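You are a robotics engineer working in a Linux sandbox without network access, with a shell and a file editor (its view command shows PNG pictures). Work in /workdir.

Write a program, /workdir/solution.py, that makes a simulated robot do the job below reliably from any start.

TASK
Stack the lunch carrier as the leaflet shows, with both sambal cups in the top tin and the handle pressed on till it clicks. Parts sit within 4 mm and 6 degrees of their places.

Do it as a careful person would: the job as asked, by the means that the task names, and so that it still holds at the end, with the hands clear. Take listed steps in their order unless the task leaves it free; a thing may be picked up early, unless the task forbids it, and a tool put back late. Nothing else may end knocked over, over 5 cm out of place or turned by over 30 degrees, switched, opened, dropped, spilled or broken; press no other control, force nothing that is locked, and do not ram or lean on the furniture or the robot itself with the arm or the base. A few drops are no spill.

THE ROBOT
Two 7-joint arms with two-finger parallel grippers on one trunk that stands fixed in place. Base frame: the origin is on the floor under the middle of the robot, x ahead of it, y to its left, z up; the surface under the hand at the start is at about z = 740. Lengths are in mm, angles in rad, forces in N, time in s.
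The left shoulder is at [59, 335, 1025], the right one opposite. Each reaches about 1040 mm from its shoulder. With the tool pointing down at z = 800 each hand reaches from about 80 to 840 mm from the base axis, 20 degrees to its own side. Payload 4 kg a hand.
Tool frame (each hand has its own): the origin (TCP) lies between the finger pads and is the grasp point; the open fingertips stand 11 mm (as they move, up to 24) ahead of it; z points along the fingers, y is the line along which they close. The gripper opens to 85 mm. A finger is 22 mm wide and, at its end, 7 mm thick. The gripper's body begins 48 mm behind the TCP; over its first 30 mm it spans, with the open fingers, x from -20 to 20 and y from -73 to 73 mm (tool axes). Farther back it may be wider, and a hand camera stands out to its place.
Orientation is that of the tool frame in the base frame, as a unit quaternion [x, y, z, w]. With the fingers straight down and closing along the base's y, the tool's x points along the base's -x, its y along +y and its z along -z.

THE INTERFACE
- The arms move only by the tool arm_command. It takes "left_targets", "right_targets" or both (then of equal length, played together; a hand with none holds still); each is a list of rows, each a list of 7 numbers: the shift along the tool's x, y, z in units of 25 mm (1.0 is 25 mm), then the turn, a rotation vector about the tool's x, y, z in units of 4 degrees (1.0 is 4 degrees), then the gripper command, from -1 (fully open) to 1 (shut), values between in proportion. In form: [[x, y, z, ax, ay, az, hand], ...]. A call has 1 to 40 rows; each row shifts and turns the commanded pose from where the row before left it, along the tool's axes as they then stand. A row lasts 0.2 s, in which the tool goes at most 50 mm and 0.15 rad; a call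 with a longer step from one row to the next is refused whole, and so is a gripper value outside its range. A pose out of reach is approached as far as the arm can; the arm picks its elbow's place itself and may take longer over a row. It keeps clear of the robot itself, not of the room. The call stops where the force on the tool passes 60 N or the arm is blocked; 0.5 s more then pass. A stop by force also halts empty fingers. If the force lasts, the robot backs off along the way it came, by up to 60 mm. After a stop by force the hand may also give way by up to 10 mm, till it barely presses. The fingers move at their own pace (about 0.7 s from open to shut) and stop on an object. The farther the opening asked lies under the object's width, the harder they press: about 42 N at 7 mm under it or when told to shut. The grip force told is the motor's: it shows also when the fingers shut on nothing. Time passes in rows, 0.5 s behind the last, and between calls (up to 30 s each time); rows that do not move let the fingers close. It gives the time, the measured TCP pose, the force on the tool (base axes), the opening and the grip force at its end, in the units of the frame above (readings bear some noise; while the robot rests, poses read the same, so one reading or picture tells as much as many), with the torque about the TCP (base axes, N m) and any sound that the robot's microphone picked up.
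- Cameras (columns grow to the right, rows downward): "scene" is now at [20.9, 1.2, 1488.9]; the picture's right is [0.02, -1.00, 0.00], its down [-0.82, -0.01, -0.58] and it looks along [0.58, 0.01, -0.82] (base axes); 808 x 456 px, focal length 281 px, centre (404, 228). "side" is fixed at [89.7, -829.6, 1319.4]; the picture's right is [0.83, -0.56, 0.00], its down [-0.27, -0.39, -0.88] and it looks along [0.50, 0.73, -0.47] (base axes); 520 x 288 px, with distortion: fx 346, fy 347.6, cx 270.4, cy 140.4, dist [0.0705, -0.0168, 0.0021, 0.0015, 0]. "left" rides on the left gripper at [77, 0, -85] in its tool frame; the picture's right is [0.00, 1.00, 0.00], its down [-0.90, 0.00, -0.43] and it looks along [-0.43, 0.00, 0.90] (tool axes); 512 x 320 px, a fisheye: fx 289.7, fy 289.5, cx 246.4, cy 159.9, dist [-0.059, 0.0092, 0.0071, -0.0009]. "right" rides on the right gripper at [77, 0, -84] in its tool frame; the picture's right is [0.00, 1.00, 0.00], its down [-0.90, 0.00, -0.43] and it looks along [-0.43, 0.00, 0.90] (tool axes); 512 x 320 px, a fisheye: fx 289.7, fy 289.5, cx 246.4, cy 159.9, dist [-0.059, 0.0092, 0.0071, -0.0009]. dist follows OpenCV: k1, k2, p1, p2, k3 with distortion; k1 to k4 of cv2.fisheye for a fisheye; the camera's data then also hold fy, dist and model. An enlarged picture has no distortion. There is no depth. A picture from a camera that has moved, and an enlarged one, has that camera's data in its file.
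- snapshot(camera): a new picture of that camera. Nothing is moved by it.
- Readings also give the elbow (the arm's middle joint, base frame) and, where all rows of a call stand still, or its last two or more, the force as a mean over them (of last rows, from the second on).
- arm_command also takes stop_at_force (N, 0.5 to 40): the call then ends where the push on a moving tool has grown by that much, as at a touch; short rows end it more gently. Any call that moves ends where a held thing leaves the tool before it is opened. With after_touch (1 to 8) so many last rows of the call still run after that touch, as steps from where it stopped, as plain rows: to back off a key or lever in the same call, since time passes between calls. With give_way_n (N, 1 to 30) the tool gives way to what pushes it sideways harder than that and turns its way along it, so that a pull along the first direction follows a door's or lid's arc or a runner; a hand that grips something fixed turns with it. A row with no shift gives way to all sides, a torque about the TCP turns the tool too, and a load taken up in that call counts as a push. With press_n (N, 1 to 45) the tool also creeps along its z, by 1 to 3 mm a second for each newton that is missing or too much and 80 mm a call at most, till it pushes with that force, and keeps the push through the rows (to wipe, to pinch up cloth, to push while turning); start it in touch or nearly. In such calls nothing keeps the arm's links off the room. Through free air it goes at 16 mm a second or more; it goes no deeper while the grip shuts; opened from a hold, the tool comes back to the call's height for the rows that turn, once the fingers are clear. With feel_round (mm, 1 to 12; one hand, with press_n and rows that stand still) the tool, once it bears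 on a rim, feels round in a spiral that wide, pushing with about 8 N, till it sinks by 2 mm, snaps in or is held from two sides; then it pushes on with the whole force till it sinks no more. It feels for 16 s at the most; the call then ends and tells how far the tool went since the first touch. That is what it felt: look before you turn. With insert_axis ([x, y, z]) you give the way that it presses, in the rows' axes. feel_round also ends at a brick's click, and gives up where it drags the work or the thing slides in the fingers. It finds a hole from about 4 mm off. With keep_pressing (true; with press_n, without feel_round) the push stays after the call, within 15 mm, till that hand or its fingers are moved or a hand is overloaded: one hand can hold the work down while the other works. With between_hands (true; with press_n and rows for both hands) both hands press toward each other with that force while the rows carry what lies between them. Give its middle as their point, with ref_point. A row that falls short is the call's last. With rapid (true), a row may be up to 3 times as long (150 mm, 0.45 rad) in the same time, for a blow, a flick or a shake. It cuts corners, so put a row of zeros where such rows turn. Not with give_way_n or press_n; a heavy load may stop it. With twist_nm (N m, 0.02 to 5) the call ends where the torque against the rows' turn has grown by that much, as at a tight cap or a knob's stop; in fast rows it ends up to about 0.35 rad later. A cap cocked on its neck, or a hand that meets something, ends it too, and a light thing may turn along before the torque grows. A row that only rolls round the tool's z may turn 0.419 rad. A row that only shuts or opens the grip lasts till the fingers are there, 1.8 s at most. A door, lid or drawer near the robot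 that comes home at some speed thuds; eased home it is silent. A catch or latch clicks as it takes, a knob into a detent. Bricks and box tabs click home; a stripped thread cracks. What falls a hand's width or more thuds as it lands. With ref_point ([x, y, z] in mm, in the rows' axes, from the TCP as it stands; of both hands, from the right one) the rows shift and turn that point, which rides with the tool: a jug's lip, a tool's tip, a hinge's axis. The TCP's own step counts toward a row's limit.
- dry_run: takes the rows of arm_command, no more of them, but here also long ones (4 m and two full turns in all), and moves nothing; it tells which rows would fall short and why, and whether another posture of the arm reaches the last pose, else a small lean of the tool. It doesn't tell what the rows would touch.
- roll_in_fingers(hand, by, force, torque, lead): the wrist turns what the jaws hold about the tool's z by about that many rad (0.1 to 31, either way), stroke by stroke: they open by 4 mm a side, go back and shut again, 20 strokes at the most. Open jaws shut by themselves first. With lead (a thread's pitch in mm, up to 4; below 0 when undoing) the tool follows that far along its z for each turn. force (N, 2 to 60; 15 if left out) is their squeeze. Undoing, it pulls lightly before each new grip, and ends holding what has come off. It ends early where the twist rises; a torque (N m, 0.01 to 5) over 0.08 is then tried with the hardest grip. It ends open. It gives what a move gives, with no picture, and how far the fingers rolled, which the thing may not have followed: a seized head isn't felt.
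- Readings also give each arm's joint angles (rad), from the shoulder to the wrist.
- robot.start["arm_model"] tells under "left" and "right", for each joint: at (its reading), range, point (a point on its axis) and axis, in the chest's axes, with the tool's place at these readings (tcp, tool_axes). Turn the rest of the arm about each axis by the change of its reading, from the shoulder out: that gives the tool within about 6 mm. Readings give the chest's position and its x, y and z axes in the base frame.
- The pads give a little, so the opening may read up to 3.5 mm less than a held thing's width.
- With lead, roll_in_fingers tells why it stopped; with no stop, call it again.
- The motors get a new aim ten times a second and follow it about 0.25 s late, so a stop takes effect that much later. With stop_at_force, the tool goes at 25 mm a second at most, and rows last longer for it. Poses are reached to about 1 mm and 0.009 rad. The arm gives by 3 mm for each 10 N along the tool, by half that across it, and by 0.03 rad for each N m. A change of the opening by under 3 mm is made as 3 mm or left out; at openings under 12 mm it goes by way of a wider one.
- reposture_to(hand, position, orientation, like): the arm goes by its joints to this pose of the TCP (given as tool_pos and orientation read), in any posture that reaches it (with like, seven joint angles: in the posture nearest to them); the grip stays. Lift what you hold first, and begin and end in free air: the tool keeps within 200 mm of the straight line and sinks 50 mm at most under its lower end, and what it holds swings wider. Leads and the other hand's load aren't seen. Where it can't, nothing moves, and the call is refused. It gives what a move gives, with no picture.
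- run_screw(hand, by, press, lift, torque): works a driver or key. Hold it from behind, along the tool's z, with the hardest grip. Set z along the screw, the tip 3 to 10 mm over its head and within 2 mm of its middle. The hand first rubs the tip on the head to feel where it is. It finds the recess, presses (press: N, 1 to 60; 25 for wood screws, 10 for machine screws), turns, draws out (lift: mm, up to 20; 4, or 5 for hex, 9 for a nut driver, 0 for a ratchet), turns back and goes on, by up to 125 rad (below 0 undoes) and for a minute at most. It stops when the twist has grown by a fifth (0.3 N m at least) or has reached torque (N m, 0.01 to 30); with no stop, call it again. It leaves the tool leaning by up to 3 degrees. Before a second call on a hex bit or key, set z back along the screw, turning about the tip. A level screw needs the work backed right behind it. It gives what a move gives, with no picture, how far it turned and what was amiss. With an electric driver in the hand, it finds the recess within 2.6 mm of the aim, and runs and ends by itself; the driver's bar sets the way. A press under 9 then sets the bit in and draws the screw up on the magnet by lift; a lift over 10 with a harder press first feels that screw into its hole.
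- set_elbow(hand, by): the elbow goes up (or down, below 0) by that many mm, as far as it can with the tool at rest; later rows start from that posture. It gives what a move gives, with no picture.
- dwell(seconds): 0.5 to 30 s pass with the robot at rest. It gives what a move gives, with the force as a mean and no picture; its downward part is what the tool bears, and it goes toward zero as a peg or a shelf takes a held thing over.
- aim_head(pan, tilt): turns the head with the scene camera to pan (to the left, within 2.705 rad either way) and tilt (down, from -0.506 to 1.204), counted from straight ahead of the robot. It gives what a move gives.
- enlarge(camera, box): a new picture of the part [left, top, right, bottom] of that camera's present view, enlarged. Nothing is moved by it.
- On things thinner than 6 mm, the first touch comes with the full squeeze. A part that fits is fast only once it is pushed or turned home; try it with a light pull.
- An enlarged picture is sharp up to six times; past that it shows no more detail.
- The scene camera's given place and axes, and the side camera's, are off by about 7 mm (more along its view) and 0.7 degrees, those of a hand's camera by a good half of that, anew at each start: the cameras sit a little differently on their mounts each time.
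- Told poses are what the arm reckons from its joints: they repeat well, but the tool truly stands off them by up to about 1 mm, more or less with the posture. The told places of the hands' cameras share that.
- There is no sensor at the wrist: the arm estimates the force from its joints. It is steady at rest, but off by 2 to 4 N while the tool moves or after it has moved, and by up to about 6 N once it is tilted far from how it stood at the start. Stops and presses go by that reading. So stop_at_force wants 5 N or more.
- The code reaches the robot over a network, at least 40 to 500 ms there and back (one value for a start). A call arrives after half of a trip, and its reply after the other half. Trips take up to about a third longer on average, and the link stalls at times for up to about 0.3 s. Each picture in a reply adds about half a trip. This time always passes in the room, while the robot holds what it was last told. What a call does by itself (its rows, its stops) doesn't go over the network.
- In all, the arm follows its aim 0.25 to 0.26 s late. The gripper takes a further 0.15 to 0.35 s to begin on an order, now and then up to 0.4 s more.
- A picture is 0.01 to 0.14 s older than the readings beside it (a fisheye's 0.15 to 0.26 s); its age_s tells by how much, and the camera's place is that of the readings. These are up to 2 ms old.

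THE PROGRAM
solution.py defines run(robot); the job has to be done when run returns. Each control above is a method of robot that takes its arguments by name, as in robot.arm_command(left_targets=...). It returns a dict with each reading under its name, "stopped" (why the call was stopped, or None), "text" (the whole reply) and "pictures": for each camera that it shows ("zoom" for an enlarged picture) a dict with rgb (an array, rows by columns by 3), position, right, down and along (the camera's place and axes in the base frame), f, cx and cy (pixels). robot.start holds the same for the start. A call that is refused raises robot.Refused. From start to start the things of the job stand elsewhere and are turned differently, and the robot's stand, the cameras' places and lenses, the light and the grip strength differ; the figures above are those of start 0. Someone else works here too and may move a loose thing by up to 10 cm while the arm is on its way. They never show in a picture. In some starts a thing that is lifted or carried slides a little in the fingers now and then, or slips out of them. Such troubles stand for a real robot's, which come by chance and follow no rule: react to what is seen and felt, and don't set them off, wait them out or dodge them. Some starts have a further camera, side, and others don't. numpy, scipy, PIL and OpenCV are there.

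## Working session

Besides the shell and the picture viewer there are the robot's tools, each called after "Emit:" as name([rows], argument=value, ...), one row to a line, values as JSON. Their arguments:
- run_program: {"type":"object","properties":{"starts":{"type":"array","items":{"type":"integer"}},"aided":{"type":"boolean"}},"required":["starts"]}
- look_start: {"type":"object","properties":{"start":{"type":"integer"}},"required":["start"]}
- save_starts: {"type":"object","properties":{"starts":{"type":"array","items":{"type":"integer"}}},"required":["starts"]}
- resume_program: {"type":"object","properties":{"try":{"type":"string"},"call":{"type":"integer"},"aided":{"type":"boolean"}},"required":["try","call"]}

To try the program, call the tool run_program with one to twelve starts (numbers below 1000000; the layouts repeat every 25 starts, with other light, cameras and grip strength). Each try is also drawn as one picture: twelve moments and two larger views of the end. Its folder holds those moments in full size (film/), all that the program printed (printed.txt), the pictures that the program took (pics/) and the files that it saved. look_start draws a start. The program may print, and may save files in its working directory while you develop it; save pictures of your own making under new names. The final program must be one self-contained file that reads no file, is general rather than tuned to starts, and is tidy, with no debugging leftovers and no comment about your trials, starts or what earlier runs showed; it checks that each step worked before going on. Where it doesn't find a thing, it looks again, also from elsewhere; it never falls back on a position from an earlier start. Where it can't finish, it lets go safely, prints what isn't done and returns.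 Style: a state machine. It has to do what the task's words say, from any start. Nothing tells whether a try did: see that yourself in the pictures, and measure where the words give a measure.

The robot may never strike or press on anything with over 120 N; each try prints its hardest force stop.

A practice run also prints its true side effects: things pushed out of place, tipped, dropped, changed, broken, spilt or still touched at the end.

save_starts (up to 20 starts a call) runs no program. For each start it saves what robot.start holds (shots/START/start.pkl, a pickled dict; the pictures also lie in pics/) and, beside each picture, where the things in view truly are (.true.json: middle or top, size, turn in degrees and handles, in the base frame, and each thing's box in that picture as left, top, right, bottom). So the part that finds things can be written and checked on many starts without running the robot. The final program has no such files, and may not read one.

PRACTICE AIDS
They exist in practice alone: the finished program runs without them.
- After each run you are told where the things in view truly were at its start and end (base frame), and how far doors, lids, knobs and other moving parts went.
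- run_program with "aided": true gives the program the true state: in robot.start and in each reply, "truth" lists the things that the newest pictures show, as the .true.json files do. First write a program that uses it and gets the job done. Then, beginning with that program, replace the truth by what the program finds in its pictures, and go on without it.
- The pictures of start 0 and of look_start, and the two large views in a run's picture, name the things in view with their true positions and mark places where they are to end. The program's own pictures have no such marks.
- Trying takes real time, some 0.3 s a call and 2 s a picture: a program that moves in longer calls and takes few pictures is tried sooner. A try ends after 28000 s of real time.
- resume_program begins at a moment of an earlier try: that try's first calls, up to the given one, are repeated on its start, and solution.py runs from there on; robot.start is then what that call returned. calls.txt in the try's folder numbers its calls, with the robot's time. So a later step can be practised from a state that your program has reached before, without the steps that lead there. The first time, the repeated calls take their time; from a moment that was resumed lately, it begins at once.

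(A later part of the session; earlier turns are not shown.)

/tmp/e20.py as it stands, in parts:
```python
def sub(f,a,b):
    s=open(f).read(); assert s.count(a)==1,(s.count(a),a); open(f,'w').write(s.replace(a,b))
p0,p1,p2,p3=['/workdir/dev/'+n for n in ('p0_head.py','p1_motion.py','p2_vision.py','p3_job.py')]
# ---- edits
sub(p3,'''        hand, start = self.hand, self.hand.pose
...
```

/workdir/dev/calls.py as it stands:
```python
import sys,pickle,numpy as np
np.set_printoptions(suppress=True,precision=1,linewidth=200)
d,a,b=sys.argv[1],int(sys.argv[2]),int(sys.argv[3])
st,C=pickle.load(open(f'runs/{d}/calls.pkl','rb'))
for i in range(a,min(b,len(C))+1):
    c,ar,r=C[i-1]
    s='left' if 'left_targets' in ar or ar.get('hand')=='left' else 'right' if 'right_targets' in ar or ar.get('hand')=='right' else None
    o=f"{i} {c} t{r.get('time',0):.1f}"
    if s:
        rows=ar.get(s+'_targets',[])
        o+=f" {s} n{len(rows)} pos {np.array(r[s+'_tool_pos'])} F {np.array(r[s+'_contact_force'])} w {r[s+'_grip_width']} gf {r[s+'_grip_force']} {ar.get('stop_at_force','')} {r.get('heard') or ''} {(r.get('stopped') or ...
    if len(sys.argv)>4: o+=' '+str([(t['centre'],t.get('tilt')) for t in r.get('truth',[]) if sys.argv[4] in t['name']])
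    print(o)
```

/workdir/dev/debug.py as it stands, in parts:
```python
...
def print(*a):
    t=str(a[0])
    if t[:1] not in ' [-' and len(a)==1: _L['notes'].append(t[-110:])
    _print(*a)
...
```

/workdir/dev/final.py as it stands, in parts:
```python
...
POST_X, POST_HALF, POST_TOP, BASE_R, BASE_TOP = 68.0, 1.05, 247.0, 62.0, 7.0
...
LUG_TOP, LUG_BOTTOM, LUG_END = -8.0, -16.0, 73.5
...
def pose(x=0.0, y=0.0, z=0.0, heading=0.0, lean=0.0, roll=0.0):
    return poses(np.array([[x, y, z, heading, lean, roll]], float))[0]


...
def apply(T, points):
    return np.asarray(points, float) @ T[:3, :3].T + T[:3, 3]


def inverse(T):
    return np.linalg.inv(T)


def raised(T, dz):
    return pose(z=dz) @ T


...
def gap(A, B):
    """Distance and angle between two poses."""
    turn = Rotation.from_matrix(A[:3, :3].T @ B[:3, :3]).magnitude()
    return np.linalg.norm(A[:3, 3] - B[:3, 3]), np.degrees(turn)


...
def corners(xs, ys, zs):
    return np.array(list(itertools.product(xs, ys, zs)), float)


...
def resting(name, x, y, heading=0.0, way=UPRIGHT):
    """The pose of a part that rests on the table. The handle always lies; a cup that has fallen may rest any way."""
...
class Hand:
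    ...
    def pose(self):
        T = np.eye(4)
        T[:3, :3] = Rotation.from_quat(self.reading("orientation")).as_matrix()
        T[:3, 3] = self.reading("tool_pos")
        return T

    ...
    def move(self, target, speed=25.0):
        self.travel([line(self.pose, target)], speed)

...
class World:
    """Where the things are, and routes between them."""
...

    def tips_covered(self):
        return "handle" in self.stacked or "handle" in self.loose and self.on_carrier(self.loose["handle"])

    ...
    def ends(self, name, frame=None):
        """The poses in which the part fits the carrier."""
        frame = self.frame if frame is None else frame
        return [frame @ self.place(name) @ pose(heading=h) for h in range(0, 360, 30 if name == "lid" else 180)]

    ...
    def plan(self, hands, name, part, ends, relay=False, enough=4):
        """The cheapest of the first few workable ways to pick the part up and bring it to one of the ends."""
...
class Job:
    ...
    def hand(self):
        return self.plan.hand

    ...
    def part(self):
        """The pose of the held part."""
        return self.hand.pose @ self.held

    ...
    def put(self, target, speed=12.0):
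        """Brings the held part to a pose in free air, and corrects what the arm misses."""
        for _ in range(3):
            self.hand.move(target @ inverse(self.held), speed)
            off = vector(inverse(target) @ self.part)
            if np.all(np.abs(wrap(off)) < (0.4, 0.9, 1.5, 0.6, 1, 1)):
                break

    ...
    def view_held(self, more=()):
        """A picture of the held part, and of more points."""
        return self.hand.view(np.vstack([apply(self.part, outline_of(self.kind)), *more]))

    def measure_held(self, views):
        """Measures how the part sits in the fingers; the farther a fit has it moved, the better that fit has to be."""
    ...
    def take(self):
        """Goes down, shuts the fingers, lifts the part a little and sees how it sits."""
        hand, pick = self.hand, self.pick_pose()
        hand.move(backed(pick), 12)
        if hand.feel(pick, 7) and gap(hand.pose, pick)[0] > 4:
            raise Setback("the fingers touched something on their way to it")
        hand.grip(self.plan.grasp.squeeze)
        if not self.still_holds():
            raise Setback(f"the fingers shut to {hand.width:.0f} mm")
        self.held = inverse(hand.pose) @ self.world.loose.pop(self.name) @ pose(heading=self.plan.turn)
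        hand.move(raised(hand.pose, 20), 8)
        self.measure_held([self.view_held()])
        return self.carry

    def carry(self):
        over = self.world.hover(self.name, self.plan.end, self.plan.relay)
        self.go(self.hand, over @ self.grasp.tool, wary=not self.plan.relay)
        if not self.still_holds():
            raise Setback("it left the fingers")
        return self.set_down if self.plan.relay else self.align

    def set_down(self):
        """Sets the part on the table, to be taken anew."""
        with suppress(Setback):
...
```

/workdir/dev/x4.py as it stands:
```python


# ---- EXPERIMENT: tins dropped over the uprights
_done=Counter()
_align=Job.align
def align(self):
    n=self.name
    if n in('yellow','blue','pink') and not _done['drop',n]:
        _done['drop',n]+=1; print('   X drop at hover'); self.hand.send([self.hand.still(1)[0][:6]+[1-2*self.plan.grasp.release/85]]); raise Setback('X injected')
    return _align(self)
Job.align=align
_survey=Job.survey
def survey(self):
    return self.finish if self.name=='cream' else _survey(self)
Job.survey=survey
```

```bash
cd /workdir && python3 - <<'E'
import pickle,numpy as np
st,C=pickle.load(open('runs/024_start107/calls.pkl','rb'))
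for i in list(range(156,184))+[200,201,202,203,204,205,206]:
    c,ar,r=C[i-1]
    tr=r.get('truth',[])
    print(i,c,[(t['name'][:14],t.get('centre'),t.get('turn'),t.get('tilt')) for t in tr if 'pink' in t['name'] or 'frame' in t['name']])
print(tr[0])
E
grep -n "#15[6-9]\|#16[0-9]\|#17[0-9]\|pink," runs/024_start107/printed.txt | cut -c1-160 | head -70; ls runs/024_start107/pics | sed -n 40,80p | tr '\n' ' '
```

```text
156 enlarge [('lunch carrier ', [615.0, 115.0, 863.0], None, 0), ('pink lunch tin', [613.0, 307.0, 782.0], None, 1)]
157 arm_command [('lunch carrier ', [615.0, 115.0, 863.0], None, 0), ('pink lunch tin', [615.0, 117.0, 1024.0], None, 0)]
158 arm_command [('lunch carrier ', [614.0, 116.0, 863.0], None, 0), ('pink lunch tin', [613.0, 114.0, 948.0], None, 11)]
159 arm_command [('lunch carrier ', [614.0, 116.0, 863.0], None, 0), ('pink lunch tin', [613.0, 114.0, 948.0], None, 11)]
160 arm_command [('lunch carrier ', [614.0, 116.0, 863.0], None, 0), ('pink lunch tin', [613.0, 114.0, 948.0], None, 11)]
161 arm_command [('lunch carrier ', [614.0, 116.0, 863.0], None, 0), ('pink lunch tin', [613.0, 114.0, 948.0], None, 11)]
162 enlarge [('lunch carrier ', [614.0, 116.0, 863.0], None, 0), ('pink lunch tin', [613.0, 114.0, 948.0], None, 11)]
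163 arm_command [('lunch carrier ', [614.0, 116.0, 863.0], None, 0), ('pink lunch tin', [613.0, 114.0, 948.0], None, 11)]
164 enlarge [('lunch carrier ', [614.0, 116.0, 863.0], None, 0), ('pink lunch tin', [613.0, 114.0, 948.0], None, 11)]
165 enlarge [('lunch carrier ', [614.0, 116.0, 863.0], None, 0), ('pink lunch tin', [613.0, 114.0, 948.0], None, 11)]
166 arm_command [('lunch carrier ', [614.0, 116.0, 863.0], None, 0), ('pink lunch tin', [613.0, 114.0, 948.0], None, 11)]
167 enlarge [('lunch carrier ', [614.0, 116.0, 863.0], None, 0), ('pink lunch tin', [613.0, 114.0, 948.0], None, 11)]
168 arm_command [('lunch carrier ', [614.0, 116.0, 863.0], None, 0), ('pink lunch tin', [613.0, 114.0, 948.0], None, 11)]
169 enlarge [('lunch carrier ', [614.0, 116.0, 863.0], None, 0), ('pink lunch tin', [613.0, 114.0, 948.0], None, 11)]
170 arm_command [('lunch carrier ', [614.0, 116.0, 863.0], None, 0), ('pink lunch tin', [613.0, 114.0, 948.0], None, 11)]
171 arm_command [('lunch carrier ', [614.0, 116.0, 863.0], None, 0), ('pink lunch tin', [613.0, 114.0, 948.0], None, 11)]
172 arm_command [('lunch carrier ', [614.0, 116.0, 863.0], None, 0), ('pink lunch tin', [613.0, 114.0, 948.0], None, 11)]
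173 arm_command [('lunch carrier ', [606.0, 117.0, 866.0], None, 3), ('pink lunch tin', [612.0, 113.0, 969.0], None, 13)]
174 enlarge [('lunch carrier ', [606.0, 117.0, 866.0], None, 3), ('pink lunch tin', [612.0, 113.0, 969.0], None, 13)]
175 arm_command [('lunch carrier ', [560.0, 109.0, 876.0], None, 17), ('pink lunch tin', [596.0, 108.0, 980.0], None, 31)]
176 arm_command [('lunch carrier ', [520.0, 110.0, 863.0], None, 0), ('pink lunch tin', [526.0, 112.0, 951.0], None, 10)]
177 arm_command [('lunch carrier ', [520.0, 110.0, 863.0], None, 0), ('pink lunch tin', [526.0, 112.0, 951.0], None, 10)]
178 arm_command [('lunch carrier ', [520.0, 110.0, 863.0], None, 0), ('pink lunch tin', [526.0, 112.0, 951.0], None, 10)]
179 enlarge [('lunch carrier ', [520.0, 110.0, 863.0], None, 0), ('pink lunch tin', [526.0, 112.0, 951.0], None, 10)]
180 arm_command [('lunch carrier ', [520.0, 110.0, 863.0], None, 0), ('pink lunch tin', [526.0, 112.0, 951.0], None, 10)]
181 enlarge [('lunch carrier ', [520.0, 110.0, 863.0], None, 0), ('pink lunch tin', [526.0, 112.0, 951.0], None, 10)]
182 arm_command [('lunch carrier ', [520.0, 110.0, 863.0], None, 0), ('pink lunch tin', [526.0, 112.0, 951.0], None, 10)]
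183 enlarge [('lunch carrier ', [520.0, 110.0, 863.0], None, 0), ('pink lunch tin', [526.0, 112.0, 951.0], None, 10)]
200 enlarge [('lunch carrier ', [520.0, 110.0, 863.0], None, 0), ('pink lunch tin', [526.0, 112.0, 951.0], None, 10)]
201 enlarge [('lunch carrier ', [520.0, 110.0, 863.0], None, 0), ('pink lunch tin', [526.0, 112.0, 951.0], None, 10)]
202 arm_command [('lunch carrier ', [520.0, 110.0, 863.0], None, 0), ('pink lunch tin', [526.0, 112.0, 951.0], None, 10)]
203 enlarge [('lunch carrier ', [520.0, 110.0, 863.0], None, 0), ('pink lunch tin', [526.0, 112.0, 951.0], None, 10)]
204 arm_command [('lunch carrier ', [520.0, 110.0, 863.0], None, 0), ('pink lunch tin', [526.0, 112.0, 951.0], None, 10)]
205 enlarge [('lunch carrier ', [520.0, 110.0, 863.0], None, 0), ('pink lunch tin', [526.0, 112.0, 951.0], None, 10)]
206 enlarge [('lunch carrier ', [520.0, 110.0, 863.0], None, 0), ('pink lunch tin', [526.0, 112.0, 951.0], None, 10)]
{'name': 'lunch carrier frame', 'centre': [520.0, 110.0, 863.0], 'size': [139.0, 124.0, 247.0], 'yaw': -86.0, 'tilt': 0, 'foot_top_z': [740.0, 987.0]}
218:      fit#156 tin s2 sup 0.84 d [-0.5 -0.9 -1.1  0.2 -0.6  0. ] err [-0.2  0.1 -0.2] -0.5
219:      fit#156 tin s4 sup 0.85 d [-0.4 -0.9 -1.3  0.3 -0.6  0.1] err [-0.2  0.  -0.3] -0.4
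220:      fit#156 tin s10 sup 0.86 d [-0.4 -0.9 -1.1  0.3 -0.6 -0. ] err [-0.2  0.  -0.2] -0.4
221:      fit#156 tin s18 sup 0.86 d [-0.4 -1.  -0.9  0.3 -0.6 -0.2] err [-0.3  0.1  0.1] -0.4
222:[430s #156] pink carry
224:pink, align: X injected
225:[438s #158] pink recover
226:[441s #160] pink inspect
227:      fit#162 tin s5 sup 0.27 d [ 5.2 -3.9  0.3  4.4  0.   0. ] err [ 3.9  5.2 42.3] 4.6
228:      fit#162 tin s20 sup 0.34 d [-7.7 -9.5  0.9  7.3  0.   0. ] err [ 9.8 -7.5 42.9] 7.6
229:      fit#162 tin s20 sup 0.36 d [-11.5  -4.3   0.7  12.5   0.    0. ] err [ 9.8 -7.6 42.7] 42.7
230:      fit#162 tin s20 sup 0.38 d [ -2.2 -12.5  -0.   -3.1   0.    0. ] err [10.1 -8.  42. ] -32.9
231:      fit#162 tin s20 sup 0.35 d [-12.    2.3   1.2 -17.7   0.    0. ] err [ 9.5 -7.8 43.2] 42.5
232:      fit#162 tin s20 sup 0.27 d [  4.7 -11.9  -0.4 -17.1   0.    0. ] err [10.4 -7.7 41.6] -76.9
233:      fit#162 tin s20 sup 0.34 d [-10.    8.   -0.4   3.6   0.    0. ] err [10.3 -7.8 41.6] -86.2
234:      fit#162 tin s5 sup 0.22 d [ 6.  -4.2  1.8  1.   0.   0. ] err [4.  5.1 1.8] 1.1
235:      fit#162 tin s20 sup 0.28 d [-18.4 -26.   -1.5 -11.9   0.    0. ] err [ 26.3 -18.9  -1.5] -11.8
236:      fit#162 tin s20 sup 0.33 d [ 14.2 -18.7   2.8   9.1   0.    0. ] err [ 9.1 20.9  2.8] 39.2
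237:      fit#162 tin s20 sup 0.27 d [24.1  2.3  1.2 18.2  0.   0. ] err [ 9.2 21.4  1.2] -11.7
238:      fit#162 tin s20 sup 0.28 d [  5.3 -22.5  -0.1   4.2   0.    0. ] err [ 7.2 21.5 -0.1] 64.3
239:      fit#162 tin s20 sup 0.31 d [ 15.6  14.8  -1.1 -10.8   0.    0. ] err [ 4.9 20.4 -1.1] -70.7
240:      fit#162 tin s20 sup 0.31 d [ -7.7 -20.9   2.   -3.3   0.    0. ] err [ 8.5 20.8  2. ] 86.8
241:      fit#162 tin s3 sup 0.37 d [ 4.1 -3.2  1.6 -3.5 -1.2 -0.3] err [ 3.2  4.2 43.6] -3.3
242:      fit#162 tin s10 sup 0.45 d [-3.5 -6.2 14.1  7.1  0.4 13.2] err [  7.4  -1.4 -33.9] 7.3
243:      fit#162 tin s6 sup 0.46 d [ 2.1 -1.4  5.9  3.2 10.8 12. ] err [  2.5   4.1 -28.1] 3.4
244:      fit#162 tin s6 sup 0.42 d [-3.2 -7.5  4.9  0.7  8.8 -1. ] err [  8.7  -1.  -22.1] 0.9
245:      fit#162 tin s6 sup 0.45 d [ 3.3 -2.7  7.3  1.   8.1  0. ] err [  3.8   5.4 -12.7] 1.3
246:      fit#162 tin s6 sup 0.56 d [ 1.5 -2.6  7.2  2.1  9.3  6.7] err [ 3.7  3.5 -5.8] 2.3
247:      fit#162 tin s6 sup 0.90 d [ 2.3 -1.9  5.   0.2  7.7  9.3] err [ 3.   4.3 -1. ] 0.4
248:pink, inspect: it sits 54.1 mm and 12 degrees off its place
249:[445s #162] pink recover
250:[445s #162] pink survey
252:[451s #165] pink choose
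254:[451s #165] pink look
255:      fit#167 tin s14 sup 0.73 d [-0.8  0.5  0.1 -0.1 -0.2  0.2] err [ 2.6  3.6 -0.7] 0.3
256:      fit#169 tin s4 sup 0.91 d [-0.2  0.6  0.6 -0.3  0.5 -0.8] err [ 2.1  3.5 -0. ] 0.1
257:[466s #169] pink take
258:      fit#174 tin s2 sup 0.91 d [-0.6 -0.1 -1.9  0.  -0.9 -0.5] err [ 2.5  4.1 -0.9] -1.0
259:[474s #174] pink carry
260:pink, carry: it left the fingers
261:[478s #175] pink recover
262:[482s #177] pink inspect
263:      fit#179 tin s5 sup 0.08 d [ 6.4 -2.2 -1.6  1.3  0.   0. ] err [95.2 12.6 40.4] -1.2
264:      fit#179 tin s20 sup 0.11 d [ 26.8  -4.2  -1.  -16.9   0.    0. ] err [96.6 33.  41. ] -19.4
265:      fit#179 tin s20 sup 0.10 d [ 25.  -18.3  -0.3  15.4   0.    0. ] err [95.6 37.  41.7] 42.9
266:      fit#179 tin s20 sup 0.12 d [ 19.2   8.7  -0.2 -12.    0.    0. ] err [94.7 27.1 41.8] -44.5
267:      fit#179 tin s20 sup 0.13 d [-21.7  21.6  -2.4 -11.8   0.    0. ] err [101.9 -23.3  39.6] 45.7
268:      fit#179 tin s20 sup 0.15 d [  2.4 -19.4   0.4 -11.3   0.    0. ] err [105.3  -9.2  42.4] -73.8
269:      fit#179 tin s20 sup 0.21 d [-10.1   4.6  -0.4   9.8   0.    0. ] err [103.3   1.8  41.6] -82.7
270:      fit#179 tin s5 sup 0.03 d [-0.4 -5.3 -0.1 -4.5  0.   0. ] err [98.3  4.8 -0.1] -7.2
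271:      fit#179 tin s20 sup 0.13 d [-26.6 -21.9   0.3  17.6   0.    0. ] err [115.4 -20.9   0.3] 14.9
272:      fit#179 tin s20 sup 0.17 d [-16.6 -26.5  -1.3  20.3   0.    0. ] err [124.7   4.8  -1.3] 47.7
273:      fit#179 tin s20 sup 0.10 d [ 22.1 -25.8   1.2  -8.    0.    0. ] err [125.7  12.4   1.2] -40.6
274:      fit#179 tin s20 sup 0.09 d [-25.4 -21.4  -0.5 -20.1   0.    0. ] err [126.4  12.   -0.5] 37.2
275:      fit#179 tin s20 sup 0.16 d [ 26.9 -25.2   1.4 -13.    0.    0. ] err [128.3  -1.7   1.4] -75.7
276:      fit#179 tin s20 sup 0.12 d [-20.6  21.    0.6  14.9   0.    0. ] err [115.3 -14.7   0.6] -77.7
277:      fit#179 tin s3 sup 0.06 d [-4.  -1.7 -2.8  0.6  0.7 -0. ] err [95.   2.1 39.2] -1.8
278:      fit#179 tin s10 sup 0.08 d [  7.  -10.   -5.7   7.   -2.2   9. ] err [102.9  13.3  43.3] 4.5
279:      fit#179 tin s6 sup 0.08 d [ 0.5 -4.3 -4.6  0.3  0.5 17.2] err [ 91.4   4.7 -41.6] -9.2
280:      fit#179 tin s6 sup 0.07 d [ -7.1   8.3  -4.7   1.4 -14.1   5.6] err [ 79.   -3.3 -34.7] -8.1
281:      fit#179 tin s6 sup 0.10 d [ -7.8   6.9  -3.    2.1 -13.1  14.2] err [ 80.5  -3.9 -26. ] -7.3
282:      fit#179 tin s6 sup 0.10 d [-3.3  7.7 -6.3 -3.3  3.5 15.8] err [ 79.5   0.6 -22.3] -12.8
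283:      fit#179 tin s6 sup 0.06 d [ 2.3  7.4 -6.4  5.  -6.4 15.2] err [ 79.6   6.2 -15.4] -4.4
284:      fit#179 tin s6 sup 0.10 d [  2.2  -7.9   2.4   0.3  -5.6 -16.4] err [95.   6.5  0.4] -9.2
285:      fit#179 tin s6 sup 0.15 d [ 6.7 -7.2  4.2  3.2  1.9 -5.1] err [94.1 10.9  9.2] -6.3
286:      fit#179 tin s6 sup 0.13 d [ 3.9 -7.2  2.5  1.7  1.7 -0.6] err [94.2  8.2 14.5] -7.8
287:      fit#179 tin s6 sup 0.14 d [ 7.2 -7.   5.6  3.9 -6.2  9.2] err [94.  11.5 24.6] -5.6
288:      fit#179 tin s6 sup 0.15 d [ 1.2 -7.9  1.2  4.4 -9.9 13.1] err [95.   5.4 27.2] -5.1
289:      fit#179 tin s6 sup 0.11 d [  2.1  -6.4  -0.2   4.3 -11.1  15.3] err [93.5  6.4 32.8] -5.2
290:      fit#179 tin s6 sup 0.13 d [  2.4  -6.2  -6.2   3.4 -10.1  15. ] err [93.3  6.6 33.8] -6.0
049_zoom.png 050_zoom.json 050_zoom.png 056_zoom.json 056_zoom.png 067_zoom.json 067_zoom.png 069_zoom.json 069_zoom.png 070_zoom.json 070_zoom.png 073_zoom.json 073_zoom.png 075_zoom.json 075_zoom.png 077_zoom.json 077_zoom.png 079_zoom.json 079_zoom.png 082_zoom.json 082_zoom.png 084_zoom.json 084_zoom.png 090_zoom.json 090_zoom.png 097_zoom.json 097_zoom.png 100_zoom.json 100_zoom.png 101_zoom.json 101_zoom.png 104_zoom.json 104_zoom.png 106_zoom.json 106_zoom.png 111_zoom.json 111_zoom.png 119_zoom.json 119_zoom.png 121_zoom.json 121_zoom.png 
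```

```bash
cd /workdir && cp -r dev/p3_job.py bak/p3_before_straighten.py && cat > /tmp/e40.py <<'E'
exec(open('/tmp/e20.py').read().split('# ---- edits')[0])
sub(p3,'''        self.held = inverse(hand.pose) @ self.world.loose.pop(self.name) @ pose(heading=self.plan.turn)
        hand.move(raised(hand.pose, 20), 8)
        self.measure_held([self.view_held()])
        return self.carry
''','''        self.held = inverse(hand.pose) @ self.world.loose.pop(self.name) @ pose(heading=self.plan.turn)
        if self.kind == "tin" and self.world.on_uprights(self.part):
            return self.straighten
        hand.move(raised(hand.pose, 20), 8)
        self.measure_held([self.view_held()])
        return self.carry

    def straighten(self):
        """Levels a tin that has jammed on the uprights; lifted askew, it would take the frame along."""
        end = min(self.world.ends(self.name), key=lambda end: gap(end, self.part)[1])
        self.plan = self.plan._replace(end=end, relay=False)
        self.put(raised(end, max(2, self.part[2, 3] - end[2, 3])), 3)
        return self.seat
''')
sub(p1,'''    def tips_covered(self):
''','''    def on_uprights(self, tin):
        """Whether both uprights pass through the lugs of a tin at this pose."""
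        lugs = apply(inverse(self.frame) @ tin, corners((-POST_X, POST_X), (0,), (LUG_TOP,)))
        return np.all(np.abs(lugs) < (POST_X + 8, 9, POST_TOP))

    def tips_covered(self):
''')
E
python3 /tmp/e40.py && ./build.sh && cat dev/x4.py >> solution.py && python3 - <<'E'
exec(open('/workdir/dev/final.py').read())
w=World(); w.frame=resting('frame',600,100,30)
for T in (w.frame@pose(0,0,200,0,8,9), w.frame@pose(0,8,200,7), resting('green',400,100,30), w.frame@pose(0,0,50,90)):
    print(w.on_uprights(T))
E
```

```text
1852 dev/final.py
True
False
False
False
```

Emit:
run_program(starts=[107,106], aided=true)

```text
start 107: the program ran to its end; ended at 630 s after 207 calls; force stops 0; side effects: rantang frame on the floor; rantang green on the floor; rantang yellow on the floor; rantang blue on the floor; picture: runs/025_start107/film.png
truly, at the start (base frame, mm): lunch carrier frame middle [615.0, 114.0, 863.0], turned -89.0 degrees; green lunch tin middle [658.0, -127.0, 763.0], turned 87.0 degrees; yellow lunch tin middle [450.0, 519.0, 763.0], turned -92.0 degrees; blue lunch tin middle [459.0, -144.0, 763.0], turned -32.0 degrees; pink lunch tin middle [613.0, 306.0, 763.0], turned 55.0 degrees; cream lunch tin middle [400.0, 159.0, 763.0], turned -41.0 degrees; sambal cup middle [640.0, -435.0, 753.0], turned -88.0 degrees; sambal cup middle [838.0, -216.0, 753.0], turned 159.0 degrees; lunch carrier lid middle [485.0, -385.0, 756.0], turned -177.0 degrees; lunch carrier handle middle [657.0, 512.0, 749.0], turned -168.0 degrees
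truly, at the end (base frame, mm): lunch carrier frame middle [199.0, 645.0, 60.0], turned 170.0 degrees; green lunch tin middle [182.0, 557.0, 60.0], turned -14.0 degrees; yellow lunch tin middle [189.0, 600.0, 60.0], turned 159.0 degrees; blue lunch tin middle [239.0, 677.0, 23.0], turned -169.0 degrees; pink lunch tin middle [613.0, 306.0, 763.0], turned 55.0 degrees; cream lunch tin middle [395.0, 159.0, 763.0], turned -41.0 degrees; sambal cup middle [640.0, -435.0, 753.0], turned -88.0 degrees; sambal cup middle [838.0, -216.0, 753.0], turned 159.0 degrees; lunch carrier lid middle [485.0, -385.0, 756.0], turned -177.0 degrees; lunch carrier handle middle [657.0, 512.0, 749.0], turned -168.0 degrees
ream', 'cup 1', 'pink'}
blue, sweep: the part is not to be seen on the table
[623s #206] blue give_up
[623s #206] blue finish
Not done: blue, pink, cream, cup 1, cup 2, lid, handle
---------------------------------------------------------------------------------------------------------------------------------------------------------------------------------------------------------------------------------------------------------------------------------------------------------------------------------------------------------------------------------------------------------------------------------------------------------------------------------------------------------------------------------------------------------------------------------------------------------------------------------------------------------------------------------------------------------------------------------------------------------------------------------------------------------------------------------------------------------------------------------------------------------------------------------------------------------------------------------------------------------------------------------------------------------------------------------------------------------------------------------------------------------------------------------------------------------------------------------------------------------------------------------------------------------------------------------------------------------------------------------------------------------------------------------------------------------------------------------------------------------------------------------------------------------------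-------------------------------------------------------------------------------------------------------------------------------------------------------------------------------------------------------------------------------------------------------------------------------------------------------------------------------------------------------------------------------------------------------------
t 630 calls 207
blue, sweep: the part is not to be seen on the table
blue, inspect: it is not seen in the carrier
blue, sweep: the part is not to be seen on the table
blue, inspect: it is not seen in the carrier
blue, sweep: the part is not to be seen on the table
blue, inspect: it is not seen in the carrier
blue, sweep: the part is not to be seen on the table
Not done: blue, pink, cream, cup 1, cup 2, lid, handle

start 106: the program ran to its end; ended at 327 s after 129 calls; force stops 0; side effects: none; picture: runs/025_start106/film.png
truly, at the start (base frame, mm): lunch carrier frame middle [695.0, 20.0, 863.0], turned 2.0 degrees; green lunch tin middle [675.0, -176.0, 763.0], turned 49.0 degrees; yellow lunch tin middle [485.0, 438.0, 763.0], turned 16.0 degrees; blue lunch tin middle [467.0, -218.0, 763.0], turned -164.0 degrees; pink lunch tin middle [668.0, 239.0, 763.0], turned -93.0 degrees; cream lunch tin middle [493.0, 49.0, 763.0], turned -62.0 degrees; sambal cup middle [741.0, -353.0, 753.0], turned -67.0 degrees; sambal cup middle [622.0, -407.0, 753.0], turned 76.0 degrees; lunch carrier lid middle [477.0, -463.0, 756.0], turned -159.0 degrees; lunch carrier handle middle [726.0, 421.0, 749.0], turned -90.0 degrees
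truly, at the end (base frame, mm): lunch carrier frame middle [696.0, 20.0, 863.0], turned 3.0 degrees; green lunch tin middle [697.0, 20.0, 767.0], turned 3.0 degrees; yellow lunch tin middle [696.0, 19.0, 809.0], turned -177.0 degrees; blue lunch tin middle [695.0, 19.0, 851.0], turned -177.0 degrees; pink lunch tin middle [695.0, 21.0, 894.0], turned -177.0 degrees; cream lunch tin middle [493.0, 49.0, 763.0], turned -62.0 degrees; sambal cup middle [741.0, -353.0, 753.0], turned -67.0 degrees; sambal cup middle [622.0, -407.0, 753.0], turned 76.0 degrees; lunch carrier lid middle [477.0, -463.0, 756.0], turned -159.0 degrees; lunch carrier handle middle [726.0, 421.0, 749.0], turned -90.0 degrees
s5 sup 0.84 d [-2.2  0.3 -0.5  0.6  0.   0. ] err [-0.1 -1.6 -1.5] -0.1
      fit#128 frame s1.2 sup 0.88 d [ 1.4 -0.7 -2.4 -0.1  0.   0. ] err [ 0.3 -1.2 -1.9] -0.2
      fit#128 tin s3 sup 0.93 d [-1.5  0.5 -0.3  0.1  0.1  1.6] err [-0.2 -1.8 -1.3] -0.1
[322s #128] cream finish
Not done: cream, cup 1, cup 2, lid, handle
---------------------------------------------------------------------------------------------------------------------------------------------------------------------------------------------------------------------------------------------------------------------------------------------------------------------------------------------------------------------------------------------------------------------------------------------------------------------------------------------------------------------------------------------------------------------------------------------------------------------------------------------------------------------------------------------------------------------------------------------------------------------------------------------------------------------------------------------------------------------------------------------------------------------------------------------------------------------------------------------------------------------------------------------------------------------------------------------------------------------------------------------------------------------------------------------------------------------------------------------------------------------------------------------------------------------------------------------------------------------------------------------------------------------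-------------------------------------------------------------------------------------------------------------------------------------------------------------------------------------------------------------------------------------------------------------------------------------------------------------------------------------------------------------------------------------------------------------------------------------------------------------------------------------------------------------------------------------------------------
t 327 calls 129
yellow, align: X injected
blue, align: X injected
blue, inspect: it sits 98.1 mm and 13 degrees off its place
blue, take: the fingers shut to 0 mm
blue, look: it is not where it was last seen
pink, align: X injected
Not done: cream, cup 1, cup 2, lid, handle
```

```bash
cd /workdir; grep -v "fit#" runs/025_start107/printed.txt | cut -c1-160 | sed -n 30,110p
```

```text
[162s #56] yellow survey
      seen 9 of 9 missing set()
[172s #59] yellow choose
      plan left  0.0 lean 0.0 end [535.6 152.1 832.  -90.6]
[172s #59] yellow look
[186s #63] yellow take
[195s #68] yellow carry
   X drop at hover
yellow, align: X injected
[203s #70] yellow recover
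[206s #72] yellow inspect
[210s #74] blue survey
      seen 8 of 8 missing set()
[215s #77] blue choose
      plan left  0.1 lean 0.0 end [534.3 151.5 874.  -92.2]
[215s #77] blue look
[231s #81] blue take
[240s #86] blue carry
   X drop at hover
blue, align: X injected
[248s #88] blue recover
[252s #90] blue inspect
blue, inspect: it sits 107.6 mm and 20 degrees off its place
[255s #92] blue recover
[255s #92] blue survey
      seen 7 of 8 missing {'blue'}
[262s #95] blue choose
      plan left  0.0 lean 0.0 end [534.7 150.8 874.  -92.8]
[262s #95] blue look
[276s #99] blue take
[285s #104] blue carry
[290s #105] blue align
blue, align: the carrier is not where it was last seen
[290s #107] blue recover
[290s #108] blue survey
      seen 6 of 7 missing set()
[298s #111] blue measure
blue, measure: the carrier is not where it was last seen
[311s #113] blue recover
[311s #114] blue survey
      STOPPED stopped in row 1 (left hand): the held thing left the tool; the commanded pose is now the measured one
blue, survey: the left arm was stopped in row 1 (left hand): the held thing left the tool; the commanded pose is now the measured one
[314s #115] blue recover
      heard thud
[318s #117] blue survey
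      seen 6 of 7 missing set()
[325s #121] blue inspect
blue, inspect: it is not seen in the carrier
[337s #123] blue sweep
      seen 1 of 7 missing {'handle', 'cream', 'lid', 'cup 1', 'cup 2'}
      seen 3 of 7 missing {'lid', 'cup 1', 'cup 2'}
      seen 1 of 7 missing {'cream', 'lid', 'cup 1', 'cup 2', 'pink'}
      seen 1 of 7 missing {'handle', 'cream', 'lid', 'cup 1', 'cup 2'}
      seen 3 of 7 missing {'handle', 'cream', 'pink'}
      seen 2 of 7 missing {'handle', 'cream', 'lid', 'pink'}
      seen 1 of 7 missing {'handle', 'cream', 'cup 1', 'cup 2', 'pink'}
      seen 2 of 7 missing {'handle', 'cream', 'cup 1', 'pink'}
blue, sweep: the part is not to be seen on the table
[395s #140] blue recover
[395s #140] blue survey
      seen 6 of 7 missing set()
[402s #143] blue inspect
blue, inspect: it is not seen in the carrier
[414s #145] blue sweep
      seen 1 of 7 missing {'handle', 'cream', 'lid', 'cup 1', 'cup 2'}
      seen 2 of 7 missing {'handle', 'lid', 'cup 1', 'cup 2'}
      seen 1 of 7 missing {'cream', 'lid', 'cup 1', 'cup 2', 'pink'}
      seen 1 of 7 missing {'handle', 'cream', 'lid', 'cup 1', 'cup 2'}
      seen 3 of 7 missing {'handle', 'cream', 'pink'}
      seen 2 of 7 missing {'handle', 'cream', 'lid', 'pink'}
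      seen 1 of 7 missing {'handle', 'cream', 'cup 1', 'cup 2', 'pink'}
      seen 2 of 7 missing {'handle', 'cream', 'cup 1', 'pink'}
blue, sweep: the part is not to be seen on the table
[472s #162] blue recover
[472s #162] blue survey
      seen 6 of 7 missing set()
[478s #165] blue inspect
blue, inspect: it is not seen in the carrier
[490s #167] blue sweep
      seen 1 of 7 missing {'handle', 'cream', 'lid', 'cup 1', 'cup 2'}
      seen 2 of 7 missing {'handle', 'lid', 'cup 1', 'cup 2'}
```

View /workdir/runs/025_start107/film.png

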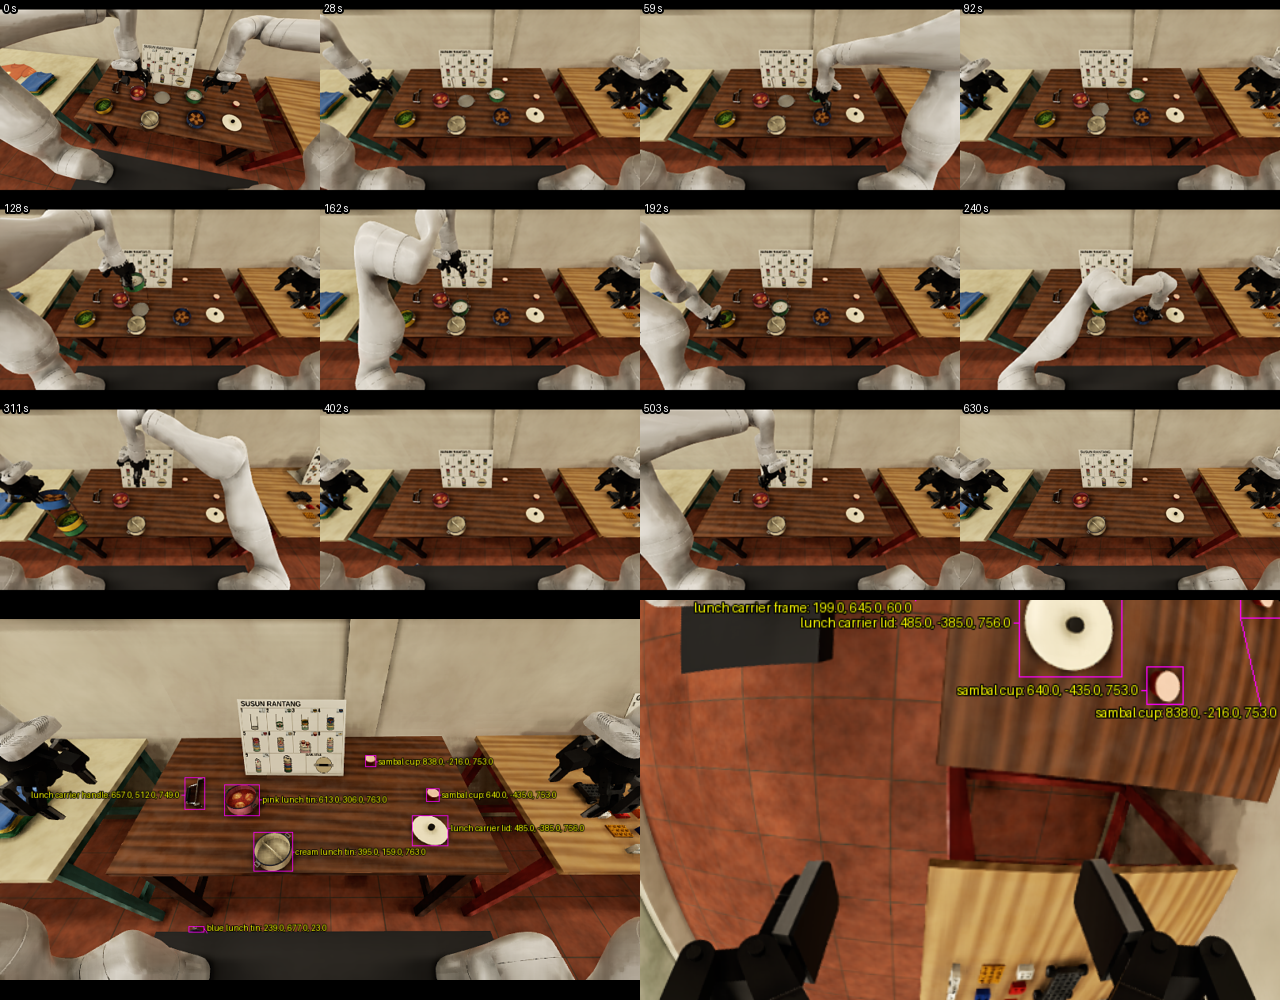

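```bash
cd /workdir && python3 dev/calls.py 025_start107 86 117 | cut -c1-150; python3 - <<'E'
import pickle,numpy as np
st,C=pickle.load(open('runs/025_start107/calls.pkl','rb'))
for i in range(86,118):
    c,ar,r=C[i-1]
    tr=r.get('truth',[])
    print(i,c,[(t['name'][:14],t.get('centre'),t.get('yaw'),t.get('tilt')) for t in tr if 'blue' in t['name'] or 'frame' in t['name']])
E
grep -n "fit#9[0-9] \|fit#10[0-9] " runs/025_start107/printed.txt | cut -c1-140 | tail -32
```

```text
86 enlarge t0.0
87 arm_command t246.9 left n28 pos [ 475.   156.7 1052.3] F [ 0.6 -1.  -3.1] w 2.8 gf 36.7   
88 arm_command t248.4 left n1 pos [ 475.1  156.6 1052.3] F [ 0.7 -0.9 -0.1] w 18.1 gf 0.1   
89 arm_command t249.4 left n1 pos [ 475.   156.6 1052.3] F [ 0.7 -0.9 -0.1] w 18.1 gf 0.1   
90 arm_command t251.7 left n7 pos [ 474.6  157.1 1084.1] F [ 0.  -0.1 -1.8] w 18.1 gf 0.0   
91 arm_command t255.2 left n13 pos [ 559.1  164.5 1059.1] F [-0.9 -0.2  0.3] w 85.3 gf 0.0   
92 enlarge t0.0
93 arm_command t261.7 left n15 pos [ 340.8  500.4 1118.5] F [-0.9 -0.2  0.2] w 85.3 gf 0.1   
94 enlarge t0.0
95 enlarge t0.0
96 arm_command t272.8 left n13 pos [ 469.7  150.8 1113.5] F [-0.4 -1.   0.4] w 18.1 gf 0.1   
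97 enlarge t0.0
98 arm_command t275.9 left n8 pos [ 470.5  150.3 1006.3] F [-1.2 -1.1  0.3] w 18.1 gf 0.1   
99 enlarge t0.0
100 arm_command t277.8 left n2 pos [ 469.   149.4 1006.5] F [-0.6 -0.9 -0.7] w 18.1 gf 0.0   
101 arm_command t280.8 left n10 pos [469.5 149.6 974.9] F [-1.3 -0.7 -0.5] w 18.1 gf 0.0 7  
102 arm_command t282.4 left n1 pos [469.7 150.1 974. ] F [ 0.2 -1.8 -0.9] w 3.6 gf 36.9   
103 arm_command t284.7 left n7 pos [469.4 150.2 991.8] F [  0.1  -0.9 -11.8] w 4.1 gf 37.4   
104 enlarge t0.0
105 arm_command t290.3 left n14 pos [ 475.3  156.5 1054.3] F [-0.2  0.4 -9.3] w 4.1 gf 37.5   
106 enlarge t0.0
107 enlarge t0.0
108 enlarge t0.0
109 arm_command t298.4 left n18 pos [ 341.5  500.7 1117.6] F [  0.   -0.6 -12.8] w 4.8 gf 38.9   
110 enlarge t0.0
111 enlarge t0.0
112 arm_command t311.1 right n21 pos [ 526.3  115.8 1053.5] F [-0.2  0.2 -0.3] w 85.3 gf 0.0   
113 enlarge t0.0
114 enlarge t0.0
115 arm_command t314.2 left n3 pos [ 342.5  500.5 1120.2] F [ 0.1 -0.4  0.4] w 0.0 gf 32.0   stopped in row 1 (left hand): the held thing left the too
116 arm_command t315.9 left n1 pos [ 342.5  500.6 1120.4] F [ 0.2 -0.4  0.1] w 18.1 gf 0.1  thud 
117 arm_command t318.1 left n7 pos [ 342.4  500.3 1152. ] F [-1.1 -0.6 -0.3] w 18.1 gf 0.1   
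86 enlarge [('lunch carrier ', [535.0, 151.0, 863.0], -92.0, 0), ('blue lunch tin', [459.0, -144.0, 782.0], -32.0, 0)]
87 arm_command [('lunch carrier ', [535.0, 151.0, 863.0], -92.0, 0), ('blue lunch tin', [533.0, 152.0, 1017.0], -87.0, 1)]
88 arm_command [('lunch carrier ', [535.0, 150.0, 863.0], -92.0, 0), ('blue lunch tin', [533.0, 151.0, 960.0], -89.0, 20)]
89 arm_command [('lunch carrier ', [535.0, 150.0, 863.0], -92.0, 0), ('blue lunch tin', [533.0, 151.0, 960.0], -89.0, 20)]
90 arm_command [('lunch carrier ', [535.0, 150.0, 863.0], -92.0, 0), ('blue lunch tin', [533.0, 151.0, 960.0], -89.0, 20)]
91 arm_command [('lunch carrier ', [535.0, 150.0, 863.0], -92.0, 0), ('blue lunch tin', [533.0, 151.0, 960.0], -89.0, 20)]
92 enlarge [('lunch carrier ', [535.0, 150.0, 863.0], -92.0, 0), ('blue lunch tin', [533.0, 151.0, 960.0], -89.0, 20)]
93 arm_command [('lunch carrier ', [535.0, 150.0, 863.0], -92.0, 0), ('blue lunch tin', [533.0, 151.0, 960.0], -89.0, 20)]
94 enlarge [('lunch carrier ', [535.0, 150.0, 863.0], -92.0, 0), ('blue lunch tin', [533.0, 151.0, 960.0], -89.0, 20)]
95 enlarge [('lunch carrier ', [535.0, 150.0, 863.0], -92.0, 0), ('blue lunch tin', [533.0, 151.0, 960.0], -89.0, 20)]
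96 arm_command [('lunch carrier ', [535.0, 150.0, 863.0], -92.0, 0), ('blue lunch tin', [533.0, 151.0, 960.0], -89.0, 20)]
97 enlarge [('lunch carrier ', [535.0, 150.0, 863.0], -92.0, 0), ('blue lunch tin', [533.0, 151.0, 960.0], -89.0, 20)]
98 arm_command [('lunch carrier ', [535.0, 150.0, 863.0], -92.0, 0), ('blue lunch tin', [533.0, 151.0, 960.0], -89.0, 20)]
99 enlarge [('lunch carrier ', [535.0, 150.0, 863.0], -92.0, 0), ('blue lunch tin', [533.0, 151.0, 960.0], -89.0, 20)]
100 arm_command [('lunch carrier ', [535.0, 150.0, 863.0], -92.0, 0), ('blue lunch tin', [533.0, 151.0, 960.0], -89.0, 20)]
101 arm_command [('lunch carrier ', [535.0, 150.0, 863.0], -92.0, 0), ('blue lunch tin', [533.0, 151.0, 960.0], -89.0, 20)]
102 arm_command [('lunch carrier ', [535.0, 151.0, 863.0], -92.0, 0), ('blue lunch tin', [533.0, 151.0, 960.0], -88.0, 20)]
103 arm_command [('lunch carrier ', [533.0, 146.0, 877.0], -91.0, 3), ('blue lunch tin', [532.0, 151.0, 974.0], -89.0, 16)]
104 enlarge [('lunch carrier ', [534.0, 145.0, 877.0], -91.0, 4), ('blue lunch tin', [532.0, 151.0, 974.0], -89.0, 16)]
105 arm_command [('lunch carrier ', [531.0, 136.0, 928.0], -90.0, 10), ('blue lunch tin', [535.0, 153.0, 1025.0], -90.0, 7)]
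106 enlarge [('lunch carrier ', [531.0, 137.0, 928.0], -90.0, 9), ('blue lunch tin', [535.0, 153.0, 1025.0], -90.0, 7)]
107 enlarge [('lunch carrier ', [532.0, 138.0, 928.0], -90.0, 9), ('blue lunch tin', [534.0, 153.0, 1025.0], -90.0, 7)]
108 enlarge [('lunch carrier ', [531.0, 138.0, 927.0], -90.0, 9), ('blue lunch tin', [534.0, 153.0, 1024.0], -90.0, 8)]
109 arm_command [('lunch carrier ', [395.0, 487.0, 984.0], -87.0, 8), ('blue lunch tin', [399.0, 500.0, 1082.0], -89.0, 10)]
110 enlarge [('lunch carrier ', [395.0, 488.0, 984.0], -87.0, 7), ('blue lunch tin', [399.0, 500.0, 1082.0], -89.0, 10)]
111 enlarge [('lunch carrier ', [395.0, 488.0, 983.0], -87.0, 7), ('blue lunch tin', [399.0, 500.0, 1081.0], -89.0, 10)]
112 arm_command [('lunch carrier ', [367.0, 501.0, 956.0], -83.0, 10), ('blue lunch tin', [387.0, 506.0, 1055.0], -90.0, 27)]
113 enlarge [('lunch carrier ', [367.0, 500.0, 956.0], -83.0, 11), ('blue lunch tin', [387.0, 505.0, 1054.0], -90.0, 27)]
114 enlarge [('lunch carrier ', [361.0, 505.0, 951.0], -80.0, 13), ('blue lunch tin', [385.0, 509.0, 1048.0], -87.0, 30)]
115 arm_command [('lunch carrier ', [136.0, 562.0, 232.0], 62.0, 74), ('blue lunch tin', [73.0, 649.0, 265.0], 47.0, 92)]
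116 arm_command [('lunch carrier ', [201.0, 644.0, 60.0], 170.0, 91), ('blue lunch tin', [239.0, 677.0, 23.0], -169.0, 0)]
117 arm_command [('lunch carrier ', [199.0, 645.0, 60.0], 170.0, 91), ('blue lunch tin', [239.0, 677.0, 23.0], -169.0, 0)]
116:      fit#92 tin s20 sup 0.18 d [17.9 10.5  0.9  6.1  0.   0. ] err [-19.   -8.8   0.9] -83.5
117:      fit#92 tin s3 sup 0.17 d [-2.5 -0.5 -2.   0.4  1.   0.5] err [-0.3 -2.  40. ] 1.2
118:      fit#92 tin s10 sup 0.25 d [-2.4 -0.  -8.  -3.6  8.8  7.1] err [-0.8 -1.9 41. ] -2.8
119:      fit#92 tin s6 sup 0.21 d [ 0.8  4.  -5.5 -4.2 16.7 11.4] err [-4.6  1.5 57.5] -3.4
120:      fit#92 tin s6 sup 0.24 d [ -5.8  -8.5   7.6   3.8  -9.7 -14.5] err [  9.6  -5.6 -73.4] 0.6
121:      fit#92 tin s6 sup 0.25 d [  5.6  -4.    7.8  -2.2  -3.  -17.6] err [  5.6   6.  -66.2] -5.4
122:      fit#92 tin s6 sup 0.26 d [  3.1  -5.4   8.3   4.2   2.5 -12.5] err [  6.8   3.4 -58.7] 1.0
123:      fit#92 tin s6 sup 0.28 d [  0.7  -5.3   9.2  -1.9  -2.9 -17.7] err [  6.6   1.  -50.8] -5.2
124:      fit#92 tin s6 sup 0.31 d [ -2.4  -6.9   4.5   1.2 -12.9  -6.4] err [  8.2  -2.1 -48.5] -2.0
125:      fit#92 tin s6 sup 0.33 d [ 1.6 -9.2  5.2 -3.7 -9.9 -3.3] err [ 10.5   1.7 -40.8] -6.9
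126:      fit#92 tin s6 sup 0.36 d [ 3.6 -7.8  7.   2.  -8.6  0.5] err [  9.3   3.8 -32. ] -1.3
127:      fit#92 tin s6 sup 0.42 d [  0.6  -2.1   7.9   1.5 -15.9  -3. ] err [  3.5   1.  -24.1] -1.8
128:      fit#92 tin s6 sup 0.51 d [  0.1   1.4  -0.1   2.2 -17.3 -11.9] err [ -0.1   0.6 -25.1] -1.0
129:      fit#92 tin s6 sup 0.41 d [  1.6  -1.8   1.2   4.7 -16.5  -0.7] err [  3.1   2.1 -16.8] 1.5
130:      fit#92 tin s6 sup 0.57 d [ -4.2   4.3   7.1   2.7 -12.9  -2.3] err [-3.1 -3.6 -3.9] -0.5
131:      fit#92 tin s6 sup 0.86 d [ -6.4   6.8   2.2   3.3 -15.5 -13.4] err [-5.8 -5.7 -1.8] 0.0
139:      fit#97 tin s14 sup 0.86 d [ 0.2  0.2 -0.4  0.  -0.4 -0.1] err [-5.8 -5.4 -2.2] 0.2
140:      fit#99 tin s4 sup 0.87 d [-0.  -0.3  0.  -0.3  0.6  0.4] err [-5.5 -5.5 -2.1] -0.3
142:      fit#104 tin s2 sup 0.82 d [-0.7 -0.2 -2.8  0.8 -3.3 -2.1] err [-4.3 -3.6 -2. ] -0.2
143:      fit#104 tin s4 sup 0.82 d [-0.7 -0.2 -2.8  0.8 -3.4 -2.2] err [-4.3 -3.6 -1.9] -0.2
144:      fit#104 tin s10 sup 0.82 d [-0.7 -0.2 -2.9  0.8 -3.4 -2.1] err [-4.3 -3.6 -2. ] -0.2
145:      fit#104 tin s18 sup 0.82 d [-0.7 -0.1 -2.9  0.8 -3.3 -2.1] err [-4.2 -3.6 -2. ] -0.2
148:      fit#107 tin s2 sup 0.60 d [-0.6 -0.1 -3.6  0.8  3.1 -0.4] err [-0.7 -1.4 -2.2] -1.7
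149:      fit#107 tin s4 sup 0.85 d [ 0.2  0.2 -2.9  2.   6.4 -0.3] err [-0.4 -2.2 -1.5] -0.5
150:      fit#107 tin s10 sup 0.86 d [ 0.2  0.2 -2.9  2.   6.4 -0.3] err [-0.4 -2.2 -1.4] -0.5
151:      fit#107 tin s18 sup 0.85 d [ 0.2  0.2 -2.9  2.   6.4 -0.3] err [-0.4 -2.2 -1.4] -0.5
152:      fit#107 tin s4 sup 0.38 d [-2.7  4.2 -1.4  0.   0.   0. ] err [  1.8  24.3 -24.4] -4.2
153:      fit#107 tin s14 sup 0.33 d [-10.3   3.5   0.9   0.    0.    0. ] err [  2.1  16.7 -22.1] -4.2
156:      fit#108 tin s2 sup 0.83 d [-0.1  0.2 -0.9 -0.1  0.5 -1. ] err [-0.2 -2.  -1.3] -0.6
157:      fit#108 tin s4 sup 0.82 d [-0.1  0.2 -0.8 -0.1  0.5 -1. ] err [-0.2 -2.  -1.3] -0.6
158:      fit#108 tin s10 sup 0.82 d [-0.1  0.2 -0.8 -0.1  0.6 -1. ] err [-0.2 -2.  -1.2] -0.6
159:      fit#108 tin s18 sup 0.83 d [-0.1  0.1 -0.7 -0.1  0.6 -1.1] err [-0.3 -2.  -1.2] -0.6
```

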